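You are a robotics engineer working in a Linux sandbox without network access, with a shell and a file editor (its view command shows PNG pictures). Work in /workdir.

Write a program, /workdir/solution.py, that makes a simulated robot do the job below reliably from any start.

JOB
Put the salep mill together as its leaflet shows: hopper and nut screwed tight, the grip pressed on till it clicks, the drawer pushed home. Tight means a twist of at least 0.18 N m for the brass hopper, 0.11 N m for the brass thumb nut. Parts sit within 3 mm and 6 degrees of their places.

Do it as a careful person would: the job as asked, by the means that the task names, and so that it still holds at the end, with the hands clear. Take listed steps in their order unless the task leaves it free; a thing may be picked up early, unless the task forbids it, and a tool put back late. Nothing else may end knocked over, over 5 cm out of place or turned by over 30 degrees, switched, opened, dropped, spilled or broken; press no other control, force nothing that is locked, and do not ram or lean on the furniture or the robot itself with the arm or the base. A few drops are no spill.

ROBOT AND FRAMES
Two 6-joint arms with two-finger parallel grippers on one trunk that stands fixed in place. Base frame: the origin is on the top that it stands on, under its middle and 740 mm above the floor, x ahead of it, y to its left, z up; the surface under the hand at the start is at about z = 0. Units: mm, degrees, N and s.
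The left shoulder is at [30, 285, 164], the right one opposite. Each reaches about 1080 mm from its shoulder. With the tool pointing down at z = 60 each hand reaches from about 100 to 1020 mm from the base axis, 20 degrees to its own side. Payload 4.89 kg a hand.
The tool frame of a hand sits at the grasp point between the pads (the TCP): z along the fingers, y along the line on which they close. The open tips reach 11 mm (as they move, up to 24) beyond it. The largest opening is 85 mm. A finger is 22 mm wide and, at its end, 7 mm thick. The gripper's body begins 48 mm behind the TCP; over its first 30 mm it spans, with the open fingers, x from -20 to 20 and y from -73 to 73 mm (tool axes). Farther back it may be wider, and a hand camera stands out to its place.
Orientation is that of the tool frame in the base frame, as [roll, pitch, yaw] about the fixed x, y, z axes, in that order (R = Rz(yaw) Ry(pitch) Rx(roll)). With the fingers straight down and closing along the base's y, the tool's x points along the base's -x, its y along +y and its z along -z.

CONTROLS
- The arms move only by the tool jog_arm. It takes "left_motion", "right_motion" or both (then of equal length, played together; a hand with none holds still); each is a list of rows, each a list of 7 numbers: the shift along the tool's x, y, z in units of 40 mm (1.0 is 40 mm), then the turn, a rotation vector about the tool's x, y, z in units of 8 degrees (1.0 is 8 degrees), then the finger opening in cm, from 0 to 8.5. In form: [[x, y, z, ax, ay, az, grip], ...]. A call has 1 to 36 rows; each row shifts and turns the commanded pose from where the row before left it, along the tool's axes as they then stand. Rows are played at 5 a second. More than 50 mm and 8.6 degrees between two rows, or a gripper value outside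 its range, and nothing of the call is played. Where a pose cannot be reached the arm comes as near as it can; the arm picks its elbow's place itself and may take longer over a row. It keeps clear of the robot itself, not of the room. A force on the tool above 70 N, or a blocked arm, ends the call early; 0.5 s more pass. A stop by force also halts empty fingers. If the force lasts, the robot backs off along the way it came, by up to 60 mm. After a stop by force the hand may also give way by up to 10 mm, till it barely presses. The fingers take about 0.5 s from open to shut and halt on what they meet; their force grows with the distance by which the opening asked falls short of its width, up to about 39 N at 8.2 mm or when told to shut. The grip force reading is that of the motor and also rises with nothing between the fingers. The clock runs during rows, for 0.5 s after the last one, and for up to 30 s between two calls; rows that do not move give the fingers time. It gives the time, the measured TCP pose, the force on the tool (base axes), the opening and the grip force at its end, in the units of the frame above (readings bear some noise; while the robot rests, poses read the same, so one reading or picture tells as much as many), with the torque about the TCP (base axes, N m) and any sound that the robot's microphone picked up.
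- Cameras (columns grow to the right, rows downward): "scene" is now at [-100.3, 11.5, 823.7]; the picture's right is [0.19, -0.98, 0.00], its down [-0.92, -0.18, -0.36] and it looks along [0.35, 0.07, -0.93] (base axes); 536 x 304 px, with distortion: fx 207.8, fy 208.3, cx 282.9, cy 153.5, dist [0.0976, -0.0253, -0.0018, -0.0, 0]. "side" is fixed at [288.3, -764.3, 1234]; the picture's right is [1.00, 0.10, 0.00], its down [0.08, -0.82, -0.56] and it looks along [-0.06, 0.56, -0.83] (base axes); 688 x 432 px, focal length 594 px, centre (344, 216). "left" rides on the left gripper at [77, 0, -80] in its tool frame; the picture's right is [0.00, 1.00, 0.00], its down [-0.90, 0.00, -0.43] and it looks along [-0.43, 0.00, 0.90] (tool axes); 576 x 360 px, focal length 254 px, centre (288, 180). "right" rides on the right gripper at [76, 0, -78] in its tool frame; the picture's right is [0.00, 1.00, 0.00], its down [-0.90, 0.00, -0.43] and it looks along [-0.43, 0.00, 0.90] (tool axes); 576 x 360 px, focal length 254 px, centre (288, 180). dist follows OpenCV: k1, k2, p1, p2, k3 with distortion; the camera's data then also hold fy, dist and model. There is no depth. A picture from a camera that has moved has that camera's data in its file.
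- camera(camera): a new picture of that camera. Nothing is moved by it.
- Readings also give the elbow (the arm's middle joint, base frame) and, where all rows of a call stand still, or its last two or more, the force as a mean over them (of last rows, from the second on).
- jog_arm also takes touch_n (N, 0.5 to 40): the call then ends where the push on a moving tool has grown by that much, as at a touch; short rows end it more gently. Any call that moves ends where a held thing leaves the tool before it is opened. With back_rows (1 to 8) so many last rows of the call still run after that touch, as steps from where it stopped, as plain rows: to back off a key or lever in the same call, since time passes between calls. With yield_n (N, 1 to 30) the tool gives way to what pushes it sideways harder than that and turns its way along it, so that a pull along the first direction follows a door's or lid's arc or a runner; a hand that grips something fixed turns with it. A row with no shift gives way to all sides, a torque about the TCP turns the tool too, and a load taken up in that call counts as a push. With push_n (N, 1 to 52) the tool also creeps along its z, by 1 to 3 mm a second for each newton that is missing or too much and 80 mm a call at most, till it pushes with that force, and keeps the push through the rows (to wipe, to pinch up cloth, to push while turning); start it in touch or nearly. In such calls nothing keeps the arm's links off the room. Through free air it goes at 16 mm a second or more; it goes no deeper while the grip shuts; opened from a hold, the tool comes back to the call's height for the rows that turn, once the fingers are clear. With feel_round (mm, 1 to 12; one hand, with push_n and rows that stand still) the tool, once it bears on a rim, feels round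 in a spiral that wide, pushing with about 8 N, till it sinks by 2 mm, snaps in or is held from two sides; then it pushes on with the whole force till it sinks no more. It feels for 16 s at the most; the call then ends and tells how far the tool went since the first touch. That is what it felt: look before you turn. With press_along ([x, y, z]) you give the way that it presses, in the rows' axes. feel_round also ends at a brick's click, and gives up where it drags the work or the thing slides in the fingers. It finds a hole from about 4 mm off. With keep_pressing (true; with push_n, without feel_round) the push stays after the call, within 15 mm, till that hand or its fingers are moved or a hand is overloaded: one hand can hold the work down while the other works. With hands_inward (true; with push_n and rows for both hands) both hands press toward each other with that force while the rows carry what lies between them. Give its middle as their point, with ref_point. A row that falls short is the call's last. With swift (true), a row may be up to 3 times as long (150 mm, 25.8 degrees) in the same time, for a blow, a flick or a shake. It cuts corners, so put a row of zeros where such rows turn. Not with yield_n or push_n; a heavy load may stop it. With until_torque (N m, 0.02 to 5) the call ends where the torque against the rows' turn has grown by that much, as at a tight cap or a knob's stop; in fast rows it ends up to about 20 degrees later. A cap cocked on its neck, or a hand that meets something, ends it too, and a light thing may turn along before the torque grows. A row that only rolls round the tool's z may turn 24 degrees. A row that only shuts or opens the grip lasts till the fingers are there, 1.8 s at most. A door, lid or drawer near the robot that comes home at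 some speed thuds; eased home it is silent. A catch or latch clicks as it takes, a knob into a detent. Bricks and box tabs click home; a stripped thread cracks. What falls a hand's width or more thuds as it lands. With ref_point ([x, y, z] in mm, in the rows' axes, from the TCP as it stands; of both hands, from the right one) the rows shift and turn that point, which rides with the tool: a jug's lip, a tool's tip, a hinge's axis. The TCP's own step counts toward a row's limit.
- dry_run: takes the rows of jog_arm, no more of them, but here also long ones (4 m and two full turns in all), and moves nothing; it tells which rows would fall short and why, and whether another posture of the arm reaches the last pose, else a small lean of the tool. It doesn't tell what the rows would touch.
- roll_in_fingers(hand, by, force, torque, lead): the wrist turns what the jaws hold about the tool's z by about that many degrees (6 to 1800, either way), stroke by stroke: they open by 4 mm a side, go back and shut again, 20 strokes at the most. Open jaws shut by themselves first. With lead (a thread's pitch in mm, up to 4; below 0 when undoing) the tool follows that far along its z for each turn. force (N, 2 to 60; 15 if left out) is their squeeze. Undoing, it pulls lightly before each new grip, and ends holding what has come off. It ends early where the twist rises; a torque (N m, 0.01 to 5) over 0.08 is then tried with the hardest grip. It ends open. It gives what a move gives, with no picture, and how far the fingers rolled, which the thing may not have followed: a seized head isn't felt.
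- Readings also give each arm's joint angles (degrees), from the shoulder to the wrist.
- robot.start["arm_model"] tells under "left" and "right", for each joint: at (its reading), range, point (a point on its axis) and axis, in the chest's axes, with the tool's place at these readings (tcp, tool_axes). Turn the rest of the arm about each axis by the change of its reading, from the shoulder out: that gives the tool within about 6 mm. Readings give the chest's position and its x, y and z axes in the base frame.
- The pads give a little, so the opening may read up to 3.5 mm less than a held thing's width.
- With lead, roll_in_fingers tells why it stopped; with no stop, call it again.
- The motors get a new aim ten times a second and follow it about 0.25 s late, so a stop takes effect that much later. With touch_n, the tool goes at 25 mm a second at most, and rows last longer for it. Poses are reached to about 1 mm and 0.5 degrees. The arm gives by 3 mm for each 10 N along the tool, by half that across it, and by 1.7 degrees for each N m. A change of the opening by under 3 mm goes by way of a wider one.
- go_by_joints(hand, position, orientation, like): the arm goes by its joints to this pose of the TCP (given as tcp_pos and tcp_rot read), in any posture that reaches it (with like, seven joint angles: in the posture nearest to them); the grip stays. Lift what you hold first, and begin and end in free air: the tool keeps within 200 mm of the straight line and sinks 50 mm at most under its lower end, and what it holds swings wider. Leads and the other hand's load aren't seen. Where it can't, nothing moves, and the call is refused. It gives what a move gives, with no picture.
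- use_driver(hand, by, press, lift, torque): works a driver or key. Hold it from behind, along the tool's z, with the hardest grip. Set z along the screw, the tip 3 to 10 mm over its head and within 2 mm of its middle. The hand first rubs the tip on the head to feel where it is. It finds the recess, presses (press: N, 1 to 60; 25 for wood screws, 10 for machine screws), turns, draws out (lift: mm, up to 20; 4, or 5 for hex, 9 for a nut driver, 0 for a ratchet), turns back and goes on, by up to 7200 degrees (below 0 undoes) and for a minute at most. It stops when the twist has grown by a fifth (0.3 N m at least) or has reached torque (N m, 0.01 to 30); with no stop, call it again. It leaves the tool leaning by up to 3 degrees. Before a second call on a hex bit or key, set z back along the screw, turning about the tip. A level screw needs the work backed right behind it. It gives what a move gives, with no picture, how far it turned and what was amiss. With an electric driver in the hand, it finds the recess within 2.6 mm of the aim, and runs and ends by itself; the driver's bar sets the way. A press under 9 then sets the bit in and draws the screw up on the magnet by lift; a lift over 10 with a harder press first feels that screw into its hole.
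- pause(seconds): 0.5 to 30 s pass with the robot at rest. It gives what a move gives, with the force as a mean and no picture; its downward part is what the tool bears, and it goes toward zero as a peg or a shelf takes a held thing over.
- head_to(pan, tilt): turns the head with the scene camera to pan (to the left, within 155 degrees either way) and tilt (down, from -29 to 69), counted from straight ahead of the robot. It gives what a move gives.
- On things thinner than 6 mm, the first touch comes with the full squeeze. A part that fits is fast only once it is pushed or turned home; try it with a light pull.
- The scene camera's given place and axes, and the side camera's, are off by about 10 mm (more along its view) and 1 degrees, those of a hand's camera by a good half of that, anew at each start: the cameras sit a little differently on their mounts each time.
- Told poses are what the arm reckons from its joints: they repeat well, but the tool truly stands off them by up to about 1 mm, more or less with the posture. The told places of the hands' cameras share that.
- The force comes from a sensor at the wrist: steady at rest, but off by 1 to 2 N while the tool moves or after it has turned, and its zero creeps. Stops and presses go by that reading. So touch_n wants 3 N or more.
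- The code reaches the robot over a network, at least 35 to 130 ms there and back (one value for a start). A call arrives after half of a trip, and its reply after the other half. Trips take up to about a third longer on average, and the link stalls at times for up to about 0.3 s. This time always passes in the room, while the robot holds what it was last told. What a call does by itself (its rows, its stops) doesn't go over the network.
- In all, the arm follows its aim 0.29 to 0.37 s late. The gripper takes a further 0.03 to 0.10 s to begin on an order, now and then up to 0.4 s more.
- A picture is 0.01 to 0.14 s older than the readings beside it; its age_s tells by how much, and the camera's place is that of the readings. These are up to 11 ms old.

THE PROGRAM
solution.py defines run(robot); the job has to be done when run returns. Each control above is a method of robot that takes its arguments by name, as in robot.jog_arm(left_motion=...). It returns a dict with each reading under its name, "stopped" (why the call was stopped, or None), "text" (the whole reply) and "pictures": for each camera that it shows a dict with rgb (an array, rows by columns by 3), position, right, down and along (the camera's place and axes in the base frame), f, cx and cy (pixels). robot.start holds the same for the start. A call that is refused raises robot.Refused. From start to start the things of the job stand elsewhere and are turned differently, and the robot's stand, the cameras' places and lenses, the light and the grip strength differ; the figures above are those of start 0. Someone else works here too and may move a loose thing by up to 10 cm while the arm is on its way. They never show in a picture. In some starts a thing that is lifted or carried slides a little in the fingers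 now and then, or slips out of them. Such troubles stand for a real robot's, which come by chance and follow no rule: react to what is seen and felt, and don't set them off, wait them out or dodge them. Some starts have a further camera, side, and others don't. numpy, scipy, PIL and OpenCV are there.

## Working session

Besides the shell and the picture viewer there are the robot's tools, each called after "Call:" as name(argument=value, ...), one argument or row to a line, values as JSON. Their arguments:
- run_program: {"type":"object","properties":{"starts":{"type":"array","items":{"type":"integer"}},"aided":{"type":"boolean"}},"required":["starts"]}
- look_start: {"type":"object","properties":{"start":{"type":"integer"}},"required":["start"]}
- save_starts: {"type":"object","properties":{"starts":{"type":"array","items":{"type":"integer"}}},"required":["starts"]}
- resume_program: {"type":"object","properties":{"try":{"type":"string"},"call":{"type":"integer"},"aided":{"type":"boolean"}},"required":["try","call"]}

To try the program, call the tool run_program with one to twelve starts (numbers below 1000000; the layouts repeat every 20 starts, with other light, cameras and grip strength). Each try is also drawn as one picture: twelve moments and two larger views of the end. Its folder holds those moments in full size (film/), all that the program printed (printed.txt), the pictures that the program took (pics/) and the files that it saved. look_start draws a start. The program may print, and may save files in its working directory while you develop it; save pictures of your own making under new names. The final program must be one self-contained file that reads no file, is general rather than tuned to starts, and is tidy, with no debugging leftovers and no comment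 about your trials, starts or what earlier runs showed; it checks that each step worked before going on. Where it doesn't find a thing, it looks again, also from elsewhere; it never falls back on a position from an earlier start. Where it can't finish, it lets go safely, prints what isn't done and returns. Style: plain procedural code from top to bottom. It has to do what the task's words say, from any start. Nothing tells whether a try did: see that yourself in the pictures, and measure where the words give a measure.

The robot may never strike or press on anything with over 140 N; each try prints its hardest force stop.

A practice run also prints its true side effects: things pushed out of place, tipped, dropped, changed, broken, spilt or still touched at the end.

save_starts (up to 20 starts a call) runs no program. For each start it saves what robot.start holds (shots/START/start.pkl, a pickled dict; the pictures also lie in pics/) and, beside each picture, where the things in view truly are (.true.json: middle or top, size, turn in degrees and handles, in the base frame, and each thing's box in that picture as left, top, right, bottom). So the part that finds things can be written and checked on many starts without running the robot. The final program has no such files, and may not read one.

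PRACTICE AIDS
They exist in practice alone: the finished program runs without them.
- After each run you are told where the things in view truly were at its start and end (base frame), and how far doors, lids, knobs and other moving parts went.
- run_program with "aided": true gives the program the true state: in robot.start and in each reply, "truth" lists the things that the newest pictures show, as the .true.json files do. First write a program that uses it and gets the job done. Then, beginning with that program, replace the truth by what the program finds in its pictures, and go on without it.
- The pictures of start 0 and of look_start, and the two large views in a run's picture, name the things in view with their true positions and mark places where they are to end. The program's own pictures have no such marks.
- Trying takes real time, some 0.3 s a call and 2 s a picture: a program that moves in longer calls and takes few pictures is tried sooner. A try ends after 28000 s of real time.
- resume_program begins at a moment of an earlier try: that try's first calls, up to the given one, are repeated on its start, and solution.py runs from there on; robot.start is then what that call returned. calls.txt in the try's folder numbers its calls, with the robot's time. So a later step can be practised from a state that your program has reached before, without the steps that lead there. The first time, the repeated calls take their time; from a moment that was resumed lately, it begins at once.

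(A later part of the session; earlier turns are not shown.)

```bash
cd /workdir; sed -n '1,/^open/p' runs/010_start17/printed.txt | cut -c1-600 | sed 's/stopped in row.*/STOP/'; grep -E "roll_in" runs/010_start17/log.txt | cut -c80-500; grep -E "click|sound|heard" runs/*/log.txt | cut -c1-500;  tail -20 runs/010_start17/log.txt | grep -v '^#' | cut -c1-200
```

```text
left hand would fall short: row 5, 6, 7, 8, 9, 10, 11 (row 5: the arm would meet the other arm; short by 21.0 mm and 0.0 degrees; no clear posture reaches the last pose from here; it does with the tool turned by [-7.0, 13.0, 0.0] degrees about the base axes)
left hand would fall short: row 5, 6, 7, 8, 9, 10, 11 (row 5: the arm would meet the other arm; short by 5.0 mm and 0.0 degrees; no clear posture reaches the last pose from here; it does with the tool turned by [-30.0, 0.0, 0.0] degrees about the base axes)
left hand would fall short: row 8, 9, 10, 11 (row 8: the arm would meet the other arm; short by 8.0 mm and 0.0 degrees; no clear posture reaches the last pose from here; it does with the tool turned by [-13.0, 8.0, 0.0] degrees about the base axes)
nut [255.2, -256.0, 9.7] yaw -108.0 tilt 0.0 0.7170244925710043 true nut [255.0, -256.0, 20.0] yaw -108.0 tilt 0 z [10.0, 31.0]
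held 25.9 [-0.5, 0.2, -0.0] yaw -0.0 tilt 0.3 0.6841386341930071
true nut [400.0, -150.0, 20.0] yaw -108.0 tilt 0 z [10.0, 31.0] true box [303.0, -7.0, 40.0] yaw -136.0 tilt 0 z [0.0, 80.0]
nut [399.7, -150.0, 9.7] yaw -108.0 tilt 0.0 0.7191661631343865 true nut [400.0, -150.0, 20.0] yaw -108.0 tilt 0 z [10.0, 31.0]
held 25.9 [0.3, 0.3, 0.0] yaw 0.0 tilt 0.3 0.8096375583136661
box [303.6, -6.7, -0.5] yaw -135.9 tilt 0.0 0.7293136132498289 true box [303.0, -7.0, 40.0] yaw -136.0 tilt 0 z [0.0, 80.0]
holder 18.1 [ 1.9  2.  -1.6]
above [-0.1, 0.3, 167.8] yaw -2.0 tilt 0.3 F [-1.3 -5.2 -1.2]
down [-0.2, 0.1, 165.0] yaw -2.1 tilt 0.2 F [-0.7  0.   0.6] STOP
press [-0.3, 0.4, 164.9] yaw -2.1 tilt 0.3 F [-1.1  0.9  5.6] None
roll {'by': 1800, 'force': 10, 'torque': 0.05, 'lead': 1} 454.4 1010.0 None [] [303.1, -7.6, 184.7] yaw -20.2 tilt 179.2 -0.05
true nut [303.0, -7.0, 166.0] yaw -68.0 tilt 0 z [156.0, 177.0] true crank [307.0, -43.0, 154.0] yaw -83.0 tilt 3 z [140.0, 169.0] true spindle [303.0, -7.0, 112.0] yaw 151.0 tilt 0 z [59.0, 165.0]
roll {'by': 1800, 'force': 10, 'torque': 0.05, 'lead': 1} 514.6 900.0 None [] [302.4, -7.8, 182.0] yaw -19.8 tilt 179.1 -0.07
true nut [303.0, -8.0, 164.0] yaw 118.0 tilt 1 z [153.0, 174.0] true crank [307.0, -43.0, 154.0] yaw -83.0 tilt 3 z [140.0, 169.0] true spindle [303.0, -7.0, 112.0] yaw 151.0 tilt 1 z [59.0, 165.0]
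roll {'by': 1800, 'force': 10, 'torque': 0.05, 'lead': 1} 550.1 325.0 the twist at the wrist rose to the torque asked for ['stopped: the twist at the wrist rose to the torque asked for'] [303.0, -7.6, 181.5] yaw 49.4 tilt 178.6 -0.03
true nut [303.0, -8.0, 163.0] yaw 129.0 tilt 1 z [152.0, 174.0] true crank [307.0, -44.0, 155.0] yaw -83.0 tilt 2 z [140.0, 169.0] true spindle [303.0, -7.0, 112.0] yaw 151.0 tilt 1 z [59.0, 166.0]
open -0.03
ead': 1} 454.4 [303.1, -7.6, 184.7] [-179.2, 0.1, -20.2] [-1.8, -0.9, -0.6] [0.13, -0.24, -0.05] 38.9 0.1 ['fingers rolled: 1010.0', 'strokes: 7']
ead': 1} 514.6 [302.4, -7.8, 182.0] [-179.1, 0.0, -19.8] [-1.5, -1.4, -0.9] [0.16, -0.2, -0.07] 38.9 0.0 ['fingers rolled: 900.0', 'strokes: 6']
ead': 1} 550.1 [303.0, -7.6, 181.5] [-179.3, -1.2, 49.4] [-1.0, -1.2, -0.7] [0.14, -0.14, -0.03] 38.9 0.1 ['fingers rolled: 325.0', 'strokes: 4', 'stopped: the twist at the wrist rose to the torque asked for']
runs/010_start17/log.txt:109 jog_arm {'right_motion': 15, 'touch_n': 5} 638.8 [312.7, -79.6, 182.9] [179.9, 0.0, 180.0] [0.3, 0.6, 1.5] [0.11, -0.01, 0.01] 23.7 39.7 ['heard: snap', "stopped in row 15 (right hand): the force on the tool changed by as much as was asked; the commanded pose now lies on the row's line, as far along as the tool got"]
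110 jog_arm {'right_motion': 6, 'push_n': 8} 640.8 [312.6, -79.7, 182.7] [180.0, 0.1, 180.0] [-0.2, -4.0, 8.6] [0.13, -0.05, 0.02] 23.7 39.8 
111 jog_arm {'right_motion': 6, 'push_n': 15} 642.7 [313.1, -80.8, 181.6] [180.0, 0.2, -180.0] [0.8, -6.8, 15.3] [0.11, 0.05, 0.01] 23.7 39.8 
112 jog_arm {'right_motion': 6, 'push_n': 22} 644.7 [313.6, -81.8, 180.1] [-179.9, 0.7, -179.7] [0.6, -10.8, 20.9] [0.09, 0.0, 0.04] 23.7 39.4 
113 jog_arm {'right_motion': 6, 'push_n': 30} 646.6 [314.2, -81.9, 174.0] [179.7, 0.7, -179.7] [1.4, -13.9, 28.1] [0.25, 0.04, 0.03] 23.7 39.7 
114 jog_arm {'right_motion': 6, 'push_n': 38} 648.6 [314.7, -82.0, 173.8] [179.5, 0.6, -179.5] [0.6, -18.7, 39.2] [0.29, 0.14, 0.14] 23.7 39.8 
115 jog_arm {'right_motion': 3} 651.0 [314.4, -81.8, 174.4] [179.2, 0.7, -179.5] [-0.3, -0.1, 0.1] [0.01, -0.06, 0.02] 34.0 0.1 
116 jog_arm {'right_motion': 5} 652.7 [312.3, -79.6, 199.1] [-179.9, 0.2, -179.5] [-0.3, -0.5, -0.3] [0.07, -0.05, -0.02] 34.0 0.1 
117 camera {'camera': 'right'} None       
118 jog_arm {'right_motion': 14} 656.4 [348.4, -419.4, 300.1] [-179.8, 0.0, 179.6] [-0.4, 0.1, 0.1] [-0.02, -0.08, 0.01] 34.0 0.0 
```

```bash
cd /workdir && ls -la . src tmp runs && cat src/a_geom.py src/b_models.py
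```

```text
.:
total 64
drwxr-xr-x  8 agent agent  4096 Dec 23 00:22 .
drwxr-xr-x 22 root  root   4096 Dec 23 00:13 ..
drwxr-xr-x  2 agent agent  4096 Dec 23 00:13 pics
drwxr-xr-x 11 agent agent  4096 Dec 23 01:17 runs
drwxr-xr-x 22 agent agent  4096 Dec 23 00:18 shots
-rw-r--r--  1 agent agent 30732 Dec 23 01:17 solution.py
drwxr-xr-x  2 agent agent  4096 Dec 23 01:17 src
drwxr-xr-x  3 agent agent  4096 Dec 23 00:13 start0
drwxr-xr-x  2 agent agent  4096 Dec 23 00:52 tmp

runs:
total 44
drwxr-xr-x 11 agent agent 4096 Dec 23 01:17 .
drwxr-xr-x  8 agent agent 4096 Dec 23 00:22 ..
drwxr-xr-x  4 agent agent 4096 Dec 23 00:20 002_start0
drwxr-xr-x  4 agent agent 4096 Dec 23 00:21 003_start0
drwxr-xr-x  4 agent agent 4096 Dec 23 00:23 004_start0
drwxr-xr-x  4 agent agent 4096 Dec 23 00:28 005_start17
drwxr-xr-x  4 agent agent 4096 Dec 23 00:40 006_start18
drwxr-xr-x  4 agent agent 4096 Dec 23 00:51 007_start17
drwxr-xr-x  4 agent agent 4096 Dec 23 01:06 008_start17
drwxr-xr-x  4 agent agent 4096 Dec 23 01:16 009_start17
drwxr-xr-x  4 agent agent 4096 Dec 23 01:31 010_start17

src:
total 60
drwxr-xr-x 2 agent agent 4096 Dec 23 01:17 .
drwxr-xr-x 8 agent agent 4096 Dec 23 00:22 ..
-rw-r--r-- 1 agent agent 6877 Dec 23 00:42 a_geom.py
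-rw-r--r-- 1 agent agent 3406 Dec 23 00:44 b_models.py
-rw-r--r-- 1 agent agent 2094 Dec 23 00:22 base0.py
-rw-r--r-- 1 agent agent 6072 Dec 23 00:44 c_fit.py
-rw-r--r-- 1 agent agent 3245 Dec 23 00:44 d_motion.py
-rw-r--r-- 1 agent agent 2291 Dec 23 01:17 dev.py
-rw-r--r-- 1 agent agent 4354 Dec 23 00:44 test1.py
-rw-r--r-- 1 agent agent 2225 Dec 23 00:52 test2.py
-rw-r--r-- 1 agent agent 2333 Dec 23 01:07 test3.py
-rw-r--r-- 1 agent agent 2262 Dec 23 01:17 test4.py

tmp:
total 13164
drwxr-xr-x 2 agent agent    4096 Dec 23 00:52 .
drwxr-xr-x 8 agent agent    4096 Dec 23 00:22 ..
-rw-r--r-- 1 agent agent    2179 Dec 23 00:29 ba.py
-rw-r--r-- 1 agent agent    1626 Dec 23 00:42 cal.pkl
-rw-r--r-- 1 agent agent    2321 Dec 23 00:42 fd2.py
-rw-r--r-- 1 agent agent   10135 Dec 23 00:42 fitdims.py
-rw-r--r-- 1 agent agent       0 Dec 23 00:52 log.txt
-rw-r--r-- 1 agent agent  772133 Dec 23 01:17 m.png
-rw-r--r-- 1 agent agent 2213354 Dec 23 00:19 scene0.png
-rw-r--r-- 1 agent agent 2262624 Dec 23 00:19 scene1.png
-rw-r--r-- 1 agent agent 3975082 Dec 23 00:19 side0.png
-rw-r--r-- 1 agent agent 4195061 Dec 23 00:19 side1.png
-rw-r--r-- 1 agent agent    1079 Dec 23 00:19 sum.py
-rw-r--r-- 1 agent agent    1489 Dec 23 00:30 t1.py
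-rw-r--r-- 1 agent agent    1373 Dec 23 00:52 t2.py
-rw-r--r-- 1 agent agent     651 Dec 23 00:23 u.py
import cv2
import numpy as np
from scipy import ndimage
from scipy.spatial import cKDTree
from scipy.spatial.transform import Rotation

# ---------------------------------------------------------------- poses (4 x 4 matrices; mm, degrees)

UP = np.array([0.0, 0.0, 1.0])


def shift(x=0.0, y=0.0, z=0.0):
    pose = np.eye(4)
    pose[:3, 3] = x, y, z
    return pose


def turn(x=0.0, y=0.0, z=0.0):
    """The pose of a rotation vector."""
    pose = np.eye(4)
    pose[:3, :3] = cv2.Rodrigues(np.radians(np.array([x, y, z], float)))[0]
    return pose


def inv(pose):
    return np.linalg.inv(pose)


def unit(v):
    v = np.asarray(v, float)
    return v / np.maximum(np.linalg.norm(v, axis=-1, keepdims=True), 1e-9)


def apply(pose, points):
    return np.asarray(points) @ pose[:3, :3].T + pose[:3, 3]


def rotvec(pose):
    return Rotation.from_matrix(pose[:3, :3]).as_rotvec(degrees=True)


def wrap(angle, period=360.0):
    return (angle + period / 2) % period - period / 2


def heading(v):
    return float(np.degrees(np.arctan2(v[1], v[0])))


def tilt(pose):
    return float(np.degrees(np.arccos(np.clip(pose[2, 2], -1, 1))))


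def nudged(pose, x, about=(0, 0, 0)):
    """The pose shifted by x[:3] and turned by x[3:6] (outer axes) about one of its own points."""
    centre = apply(pose, about)
    return shift(*(centre + x[:3])) @ turn(*x[3:6]) @ shift(*-centre) @ pose


# ---------------------------------------------------------------- solids and their outlines

SIDES = 48


def in_polygon(corners, u, v):
    inside = np.zeros(u.shape, bool)
    for (u0, v0), (u1, v1) in zip(corners, np.roll(corners, -1, axis=0)):
        if v0 != v1:
            inside ^= ((v0 > v) != (v1 > v)) & (u < u0 + (v - v0) * (u1 - u0) / (v1 - v0))
    return inside


def arc(radius, first=0.0, last=360.0 - 360.0 / SIDES, count=SIDES):
    angles = np.radians(np.linspace(first, last, count))
    return radius * np.c_[np.cos(angles), np.sin(angles)]


def lathe(stuff, profile, pose=np.eye(4)):
    """A turned solid; the profile lists (radius, height) up the outside and down the inside."""
    profile = np.array(profile, float)
    rings = np.array([np.c_[arc(max(r, 1e-3)), np.full(SIDES, z)] for r, z in profile])
    return dict(stuff=stuff, pose=pose, rings=rings,
                inside=lambda p: in_polygon(profile, np.hypot(p[:, 0], p[:, 1]), p[:, 2]))


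def prism(stuff, corners, low, high, pose=np.eye(4)):
    """An outline (counter-clockwise) drawn up from one height to another."""
    corners = np.array(corners, float)
    side = unit(np.roll(corners, -1, axis=0) - corners)
    inset = corners + 1e-2 * (side + np.roll(side, 1, axis=0)) @ [[0, 1], [-1, 0]]
    rings = np.array([np.c_[c, np.full(len(c), z)]
                      for c, z in ((inset, low), (corners, low), (corners, high), (inset, high))])
    return dict(stuff=stuff, pose=pose, rings=rings, capped=True,
                inside=lambda p: in_polygon(corners, p[:, 0], p[:, 1]) & (p[:, 2] >= low) & (p[:, 2] < high))


def block(stuff, x0, x1, y0, y1, low, high):
    return prism(stuff, [(x0, y0), (x1, y0), (x1, y1), (x0, y1)], low, high)


def edges_of(solid, gap):
    """Points along a solid's edges, each with its direction and the normals of its two faces."""
    a = apply(solid["pose"], solid["rings"])
    b, c = np.roll(a, -1, axis=1), np.roll(a, -1, axis=0)
    normal = unit(np.cross(np.roll(c, -1, axis=1) - a, c - b))
    real = np.ptp(a, axis=1).max(axis=1) > 0.1
    if solid.get("capped"):
        real[[0, -1]] = False
    rows = []
    for i in np.flatnonzero(real):
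        walked = 0.0
        for j in range(a.shape[1]):
            length = np.linalg.norm(b[i, j] - a[i, j])
            count = int((walked + length) / gap + 0.37) - int(walked / gap + 0.37)
            walked += length
            sides = [(b[i, j], normal[i - 1, j], count)]
            if real[(i + 1) % len(real)]:
                sides.append((c[i, j], normal[i, j - 1], int(np.linalg.norm(c[i, j] - a[i, j]) / gap + 0.37)))
            for end, other, count in sides:
                rows += [(a[i, j] + (k + 0.5) / count * (end - a[i, j]), end - a[i, j], normal[i, j], other)
                         for k in range(count)]
    return rows


def shape(solids, gap=1.5, cell=0.5):
    """All that is needed to look for a thing and to keep clear of it."""
    point, along, one, other = map(np.array, zip(*[row for s in solids for row in edges_of(s, gap)]))
    corners = np.vstack([apply(s["pose"], s["rings"].reshape(-1, 3)) for s in solids])
    low, high = corners.min(axis=0), corners.max(axis=0)
    origin = low - 2.5 * cell
    size = np.ceil((high - low) / cell).astype(int) + 6
    stuff = np.zeros(size, np.uint8)
    for s in solids:
        own = apply(s["pose"], s["rings"].reshape(-1, 3))
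        span = tuple(slice(int(a), int(b) + 2) for a, b in zip((own.min(axis=0) - origin) / cell,
                                                               (own.max(axis=0) - origin) / cell))
        centres = origin + cell * np.mgrid[span].reshape(3, -1).T
        stuff[span][s["inside"](apply(inv(s["pose"]), centres)).reshape(stuff[span].shape)] = s["stuff"]
    core = ndimage.binary_erosion(stuff > 0)
    skin = np.argwhere((stuff > 0) & ~core)
    skin = skin[np.unique((skin * cell / (2 * gap)).astype(int), axis=0, return_index=True)[1]]
    return dict(point=point, along=unit(along), one=one, other=other, sharp=(one * other).sum(axis=1) < 0.8,
                core=core, origin=origin, cell=cell, middle=(low + high) / 2,
                radius=np.linalg.norm(corners - (low + high) / 2, axis=1).max(),
                skin=origin + cell * skin, stuff=stuff[tuple(skin.T)])


def hidden(thing, points, eye):
    """Which points the thing hides from the eye (all in its own frame)."""
    ray = unit(eye - points)
    nearest = ((thing["middle"] - points) * ray).sum(axis=1)
    miss = np.linalg.norm(points + ray * nearest[:, None] - thing["middle"], axis=1)
    near = (miss < thing["radius"]) & (nearest > -thing["radius"])
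    steps = np.maximum(nearest[near, None] - thing["radius"], 1.0) + np.arange(0, 2 * thing["radius"], 2.5 * thing["cell"])
    index = (points[near, None] - thing["origin"] + ray[near, None] * steps[..., None]) / thing["cell"] + 0.5
    index = np.ravel_multi_index(np.moveaxis(index.astype(int), -1, 0), thing["core"].shape, mode="clip")
    near[near] = thing["core"].ravel()[index].any(axis=1)
    return near


def outline(thing, eye):
    """The numbers of the edge points that show from the eye, and which of them are on a silhouette."""
    ray = eye - thing["point"]
    one, other = (thing["one"] * ray).sum(axis=1) > 0, (thing["other"] * ray).sum(axis=1) > 0
    shown = np.flatnonzero((one != other) | (thing["sharp"] & one))
    shown = shown[~hidden(thing, thing["point"][shown], eye)]
    return shown, (one != other)[shown]


# ---------------------------------------------------------------- the things (origin: on the axis, at the foot)

WALNUT, WOOD, BRASS, STEEL, IRON, STONE = range(1, 7)
HEX = arc(3 ** -0.5, 30, 330, 6)
CRANK_THROW = 72.0


def make_things():
    half_collar = np.vstack([arc(24.25, 13, 167, 22), arc(20.55, 164.6, 15.4, 22)])
    box = [
        block(STONE, -69.6, 69.6, -69.6, 69.6, 0, 21.6),
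        prism(WALNUT, [(-49.7, -49.7), (-32, -49.7), (-32, 40), (32, 40), (32, -49.7), (49.7, -49.7),
                       (49.7, 49.7), (-49.7, 49.7)], 21.6, 60),
        block(WALNUT, -52.55, 52.55, -52.55, 52.55, 60, 69.9),
        block(BRASS, -30, 30, -52.9, -52.55, 62, 69.6),
        prism(IRON, half_collar, 69.9, 80), prism(IRON, -half_collar, 69.9, 80),
        lathe(IRON, [(3.28, 70.3), (8.06, 70.3), (8.06, 70.6), (3.28, 70.6)])]
    drawer = [
        prism(WOOD, [(-28.4, -44.4), (28.4, -44.4), (28.4, 44.4), (-28.4, 44.4), (-28.4, -44.399), (-25.2, -41.199),
                     (-25.2, 41.2), (25.2, 41.2), (25.2, -41.2), (-25.2, -41.2)], 0, 33.6),
        block(WOOD, -25.2, 25.2, -41.2, 41.2, 0, 4),
        lathe(BRASS, [(0, 0), (3.7, 0), (3.7, 10.3), (7.8, 10.3), (7.8, 17.6), (0, 17.6)],
              shift(0, -44.4, 17.2) @ turn(90, 0, 0))]
    spindle = [
        lathe(STEEL, [(0, 0), (2.6, 0), (2.6, 11.8), (14.2, 11.8), (7.7, 29.4), (6, 29.4), (6, 84), (0, 84)]),
        prism(STEEL, 8.05 * HEX, 84, 93), lathe(STEEL, [(0, 93), (2.95, 93), (2.95, 105), (0, 105)])]
    ring = [
        lathe(STEEL, [(15.6, 0), (19.6, 0), (19.6, 20), (10.9, 20), (9.7, 12)]),
        block(STEEL, 19.3, 24, -4.2, 4.2, 4, 9.5), block(STEEL, -24, -19.3, -4.2, 4.2, 4, 9.5)]
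    hopper = [lathe(BRASS, [(24.7, 0), (28.85, 0), (28.95, 55), (26.4, 55), (26.4, 42), (12.8, 24), (12.8, 20), (24.7, 20)])]
    cover = [lathe(BRASS, [(23.5, 0), (25.9, 0), (25.9, 6), (29, 6), (29, 10), (10, 12.7), (10, 21.8), (6.6, 21.8),
                           (6.6, 6), (23.5, 6)])]
    eye = np.vstack([arc(11.05, 30, 389.99, SIDES + 1), 8.45 * arc(3 ** -0.5, 389.99, 30, 7)])
    crank = [
        prism(IRON, eye, 0, 9),
        prism(IRON, np.vstack([[(9.4, 5.7), (9.4, -5.7)], arc(9.1, -141, 141, 36) + [CRANK_THROW, 0]]), 1, 8.7),
        lathe(STEEL, [(0, 8.7), (3.95, 8.7), (3.95, 24.6), (0, 24.6)], shift(CRANK_THROW))]
    nut = [lathe(BRASS, [(0, 8), (3.05, 8), (3.05, 0), (7.4, 0), (7.4, 4.1), (12.85, 4.1), (12.85, 13.2), (7.8, 13.2),
                         (7.05, 17.8), (3.5, 19.8), (0, 20.5)])]
    grip = [lathe(WALNUT, [(0, 16), (3.9, 16), (3.9, 0), (8.9, 0), (9.3, 4), (11.7, 12.8), (11.95, 25.8), (9.05, 31),
                           (0, 32.5)])]
    things = {name: shape(solids) for name, solids in dict(
        drawer=drawer, spindle=spindle, ring=ring, hopper=hopper, cover=cover, crank=crank, nut=nut, grip=grip).items()}
    things["box"] = shape(box, 2.0, 1.0)
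    things["pad"] = shape([block(STEEL, -10.9, 10.9, 0, 4, -37.4, -0.1)])
    things["finger"] = shape([block(IRON, -12, 12, -1, 14, -39, 1), block(IRON, -20, 20, -1, 40, -70, -26)], 6.0, 1.5)
    return things


THINGS = make_things()


def tip_reach(opening):
    """How far the finger tips stand out beyond the TCP."""
    return 11 + 57.15 * (np.sqrt(1 - (opening / 114.3 - 0.095) ** 2) - 0.761)


def pad_poses(opening):
    return [turn(0, 0, side) @ shift(0, opening / 2, tip_reach(opening)) for side in (0, 180)]
```

```bash
cd /workdir && cat src/c_fit.py src/d_motion.py src/dev.py
```

```text
# ---------------------------------------------------------------- fitting outlines to the hand cameras' pictures

HANDS = ("left", "right")
NOMINAL_MOUNT = shift(77, 0, -80) @ turn(0, -25.52, 0) @ turn(0, 0, 90)
OPPONENT = np.array([[1 / 3, 1.5, 0], [1 / 3, -1.5, 1], [1 / 3, 0, -1]], np.float32)
mounts = {hand: NOMINAL_MOUNT for hand in HANDS}


def camera_pose(view):
    return view["tool"] @ mounts[view["hand"]]


def project(view, in_camera, points):
    q = apply(in_camera, points)
    return q[..., :2] / np.maximum(q[..., 2:], 1.0) * view["f"] + view["centre"]


def sample(image, uv, how=cv2.INTER_LINEAR):
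    uv = uv.astype(np.float32)
    return cv2.remap(image, uv[..., 0], uv[..., 1], how, borderMode=cv2.BORDER_REPLICATE)


def in_sight(view, in_camera, points, blockers):
    """Which points lie in the picture with no blocker (thing, pose in the camera's frame) before them."""
    uv = project(view, in_camera, points)
    free = (uv > 3).all(axis=1) & (uv < np.array(view["image"].shape[1::-1]) - 4).all(axis=1)
    for thing, pose in blockers:
        back = inv(pose)
        free[free] = ~hidden(thing, apply(back @ in_camera, points[free]), back[:3, 3])
    return free


def blockers_of(view, others=()):
    """The fingers, what they hold and the given (name, pose) things, as the camera sees them."""
    in_tool = [("finger", pose) for pose in pad_poses(view["opening"])] + view["held"]
    return ([(THINGS[name], inv(mounts[view["hand"]]) @ pose) for name, pose in in_tool]
            + [(THINGS[name], inv(camera_pose(view)) @ pose) for name, pose in others])


def edge_normals(view, in_camera, thing, shown):
    uv = project(view, in_camera, thing["point"][shown])
    ahead = project(view, in_camera, thing["point"][shown] + 0.01 * thing["along"][shown])
    return uv, unit((ahead - uv)[:, ::-1] * [1, -1])


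def nearest_edges(view, uv, normal, reach):
    """For each point: how many pixels off along its normal the likeliest edge is, and how plain it is (0 to 1)."""
    steps = np.arange(-reach - 1, reach + 1.01, 0.5)
    line = uv[:, None] + steps[:, None] * normal[:, None]
    across = (normal[:, ::-1] * [1, -1])[:, None]
    colours = sum(sample(view["image"], line + k * across, cv2.INTER_CUBIC) for k in (-1, 0, 1))
    slope = np.linalg.norm((colours[:, 2:] - colours[:, :-2]) / colours.mean(axis=1, keepdims=True) @ OPPONENT, axis=2)
    slope = ndimage.gaussian_filter1d(slope, 0.8, axis=1)
    before, here, after = slope[:, :-2], slope[:, 1:-1], slope[:, 2:]
    plain = ((here >= before) & (here > after)) * here ** 2 / (here ** 2 + 0.05 ** 2)
    offset = steps[2:-2] + 0.25 * (before - after) / np.minimum(before - 2 * here + after, -1e-9)
    best = np.arange(len(uv)), (plain * np.sqrt(here) * np.exp(-2 * (steps[2:-2] / reach) ** 2)).argmax(axis=1)
    return np.where(plain[best] > 0, offset[best], 0), plain[best]


def align(sights, spread, reaches):
    """Find the numbers x, expected within +-spread, that lay outlines on the pictures' edges.

    A sight is (thing, view, blockers, place); place(x) is the thing's pose in the camera's frame.
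    Returns x and, for each sight, the share of its outline that met an edge and its number of points.
    """
    x, stiffness = np.zeros(len(spread)), 4 / np.square(spread)
    shown, result = [None] * len(sights), np.zeros((len(sights), 2))
    for k, reach in enumerate(reaches):
        rows = []
        for i, (thing, view, blockers, place) in enumerate(sights):
            pose = place(x)
            if k in (0, len(reaches) // 2):
                shown[i] = outline(thing, inv(pose)[:3, 3])[0]
                shown[i] = shown[i][in_sight(view, pose, thing["point"][shown[i]], blockers)]
            if len(shown[i]) < 5:
                result[i] = 0
                continue
            uv, normal = edge_normals(view, pose, thing, shown[i])
            offset, plain = nearest_edges(view, uv, normal, reach)
            slopes = [((project(view, place(x + step), thing["point"][shown[i]]) - uv) * normal).sum(axis=1) * 1e3
                      for step in 1e-3 * np.eye(len(x))]
            rows.append(np.column_stack(slopes + [offset, plain]))
            result[i] = np.mean(plain * np.exp(-(offset / 0.9) ** 2)), len(plain)
        if not rows:
            break
        rows = np.vstack(rows)
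        slopes, offset, plain = rows[:, :-2], rows[:, -2], rows[:, -1]
        step = np.zeros(len(x))
        for _ in range(5):
            weight = plain / (1 + ((offset - slopes @ step) / max(0.4, reach / 4)) ** 2)
            step = np.linalg.solve(slopes.T @ (slopes * weight[:, None]) + np.diag(stiffness),
                                   slopes.T @ (weight * offset) - stiffness * x)
        x = x + step
    return x, result


def fit(name, pose, views, spread, reaches=(6, 4, 3, 2, 2), others=()):
    """Refine a thing's pose (spread: of its shift and turn, base axes). Returns it and how well it fits."""
    thing = THINGS[name]
    sights = [(thing, view, blockers_of(view, others),
               lambda x, back=inv(camera_pose(view)): back @ nudged(pose, x, thing["middle"])) for view in views]
    x, result = align(sights, spread, reaches)
    return nudged(pose, x, thing["middle"]), result[:, 0] @ result[:, 1] / (result[:, 1].sum() + 5)


def fit_mount(hand, box, views, reaches):
    """Refine how the camera sits on the hand, from the box seen from several sides and from the finger pads."""
    old = mounts[hand]

    def mount(x):
        return old @ shift(*x[:3]) @ turn(*x[3:6])

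    sights = [(THINGS["box"], view, blockers_of(view),
               lambda x, tool=view["tool"]: inv(tool @ mount(x)) @ nudged(box, x[6:], (0, 0, 70))) for view in views]
    sights += [(THINGS["pad"], view, [], lambda x, pad=pad: inv(mount(x)) @ pad)
               for view in views if 15 < view["opening"] < 45 for pad in pad_poses(view["opening"])]
    x, result = align(sights, [5, 5, 5, 1, 1, 1, 10, 10, 0.5, 0.2, 0.2, 5], reaches)
    mounts[hand] = mount(x)
    return nudged(box, x[6:], (0, 0, 70)), result[:len(views), 0]


# ---------------------------------------------------------------- moving the hands

DOWN = np.diag([-1.0, 1.0, -1.0, 1.0])
link = {}       # the robot and its latest readings
aims = {}       # hand -> the pose that it was last told to take
jaws = {}       # hand -> the opening that it was last told to take
held = {}       # hand -> (name, pose in the tool's frame) of what it holds


def tool_pose(hand):
    pose = shift(*link["readings"][hand + "_tcp_pos"])
    pose[:3, :3] = Rotation.from_euler("xyz", link["readings"][hand + "_tcp_rot"], degrees=True).as_matrix()
    return pose


def opening_of(hand):
    return link["readings"][hand + "_opening"]


def force_on(hand):
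    return np.array(link["readings"][hand + "_ft_force"], float)


def rows_between(start, goal, opening, pace=36.0, spin=8.0):
    """Rows of jog_arm for a straight move, at most pace mm and spin degrees each."""
    way, twist = goal[:3, 3] - start[:3, 3], rotvec(inv(start) @ goal)
    count = max(1, int(np.ceil(max(np.linalg.norm(way) / pace, np.linalg.norm(twist) / spin))))
    return [[*((start @ turn(*twist * k / count))[:3, :3].T @ way / count / 40).tolist(),
             *(twist / count / 8).tolist(), float(opening) / 10] for k in range(count)]


def still_rows(hand, count):
    return [[0, 0, 0, 0, 0, 0, float(jaws[hand]) / 10]] * count


def jog(hand, rows, **options):
    """Play rows; returns why they were cut short, or None."""
    for first in range(0, len(rows), 36):
        link["readings"] = link["robot"].jog_arm(**{hand + "_motion": rows[first:first + 36]}, **options)
        if link["readings"]["stopped"]:
            break
    return link["readings"]["stopped"]


def move(hand, *goals, pace=36.0, rest=0, **options):
    """Go straight through the given poses; returns why the hand stopped short, or None."""
    rows = []
    for start, goal in zip((aims[hand],) + goals, goals):
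        rows += rows_between(start, goal, jaws[hand], pace)
    stopped = jog(hand, rows + still_rows(hand, rest), **options)
    off = inv(goals[-1]) @ tool_pose(hand)
    if stopped or np.linalg.norm(off[:3, 3]) > 2.5 or np.linalg.norm(rotvec(off)) > 1.5:
        aims[hand] = tool_pose(hand)
    else:
        aims[hand] = goals[-1] @ shift(*0.4 * off[:3, 3]) @ turn(*0.4 * rotvec(off))
    return stopped


def settle(hand, goal, point=(0, 0, 0), within=0.3):
    """Bring a point of the tool (its own frame) sideways to where it is at the goal, through the joints' play."""
    for attempt in range(8):
        miss = apply(tool_pose(hand), point) - apply(goal, point)
        if np.linalg.norm(miss[:2]) < within + 0.03 * attempt and abs(miss[2]) < 1.0:
            return
        aims[hand] = shift(*0.3 * np.clip(miss, -1, 1)) @ aims[hand]
        move(hand, goal, rest=1)


def set_jaws(hand, opening):
    jaws[hand] = float(np.clip(opening, 0, 85))
    jog(hand, still_rows(hand, 3))


def look(hand):
    picture = link["robot"].camera(camera=hand)["pictures"][hand]
    return dict(hand=hand, tool=tool_pose(hand), opening=opening_of(hand), held=[held[hand]] if hand in held else [],
                image=picture["rgb"].astype(np.float32) + 12, f=picture["f"],
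                centre=np.array([picture["cx"], picture["cy"]]) - 0.5)


# ================================================================ development only
import pickle
NAMES={'box':'mill box','spindle':'burr spindle','ring':'ring burr','hopper':'brass hopper','cover':'hopper cover','nut':'brass thumb nut','grip':'wooden grip','crank':'mill crank','drawer':'powder drawer'}
CENTRE={'box':(0,0,40),'spindle':(0,0,53),'ring':(0,0,10),'hopper':(0,0,27.5),'cover':(0,0,11),'nut':(0,0,10.25),'grip':(0,0,16.25),'crank':(35,0,12.5),'drawer':(0,-9,17)}
TRUTH={}
VIEWS=[]
LOG=open('log.txt','w')
class Spy:
    def __init__(self,robot):
        self.robot=robot;self.start=robot.start;self.Refused=robot.Refused;self.n=0;self.note(robot.start)
    def note(self,r):
        for t in r.get('truth') or []: TRUTH[t['name']]=t
    def __getattr__(self,name):
        def call(**kw):
            self.n+=1
            r=getattr(self.robot,name)(**kw);self.note(r)
            h=kw.get('hand') or ('left' if 'left_motion' in kw else 'right')
            opts={k:(len(v) if k.endswith('motion') else v) for k,v in kw.items()}
            extra=[l for l in r['text'].split('\n') if not l.startswith(('left_','right_','left joints','right joints','chest','head','time_s','taken'))]
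            print(self.n,name,opts,r.get('time_s'),*[r.get(h+k,'') for k in('_tcp_pos','_tcp_rot','_ft_force','_wrist_torque','_opening','_finger_force')],extra or '',file=LOG,flush=True)
            if name=='camera': self.pic=r
            return r
        return call
_look=look
def look(hand):
    v=_look(hand)
    import traceback
    VIEWS.append({**{k:x for k,x in v.items() if k in('hand','tool','opening','held','f','centre')},'rgb':link['robot'].pic['pictures'][hand]['rgb'],'truth':dict(TRUTH),'call':link['robot'].n,'mount':mounts[hand],'by':[f.name for f in traceback.extract_stack()[-5:-1]]})
    return v
def say(*a):
    print(*a);print('#',*a,file=LOG,flush=True)
def dump(): pickle.dump(VIEWS,open('views.pkl','wb'))
def true_pose(n):
    t=TRUTH[NAMES[n]]
    return shift(*t['centre'])@turn(0,0,t['yaw'])@shift(*-np.array(CENTRE[n],float))
def brief(T): return f'{np.round(T[:3,3],1).tolist()} yaw {heading(T[:3,0]):.1f} tilt {tilt(T):.1f}'
def tell(n):
    t=TRUTH.get(NAMES[n]);return t and f"true {n} {t['centre']} yaw {t['yaw']} tilt {t['tilt']} z {t['foot_top_z']}"
```

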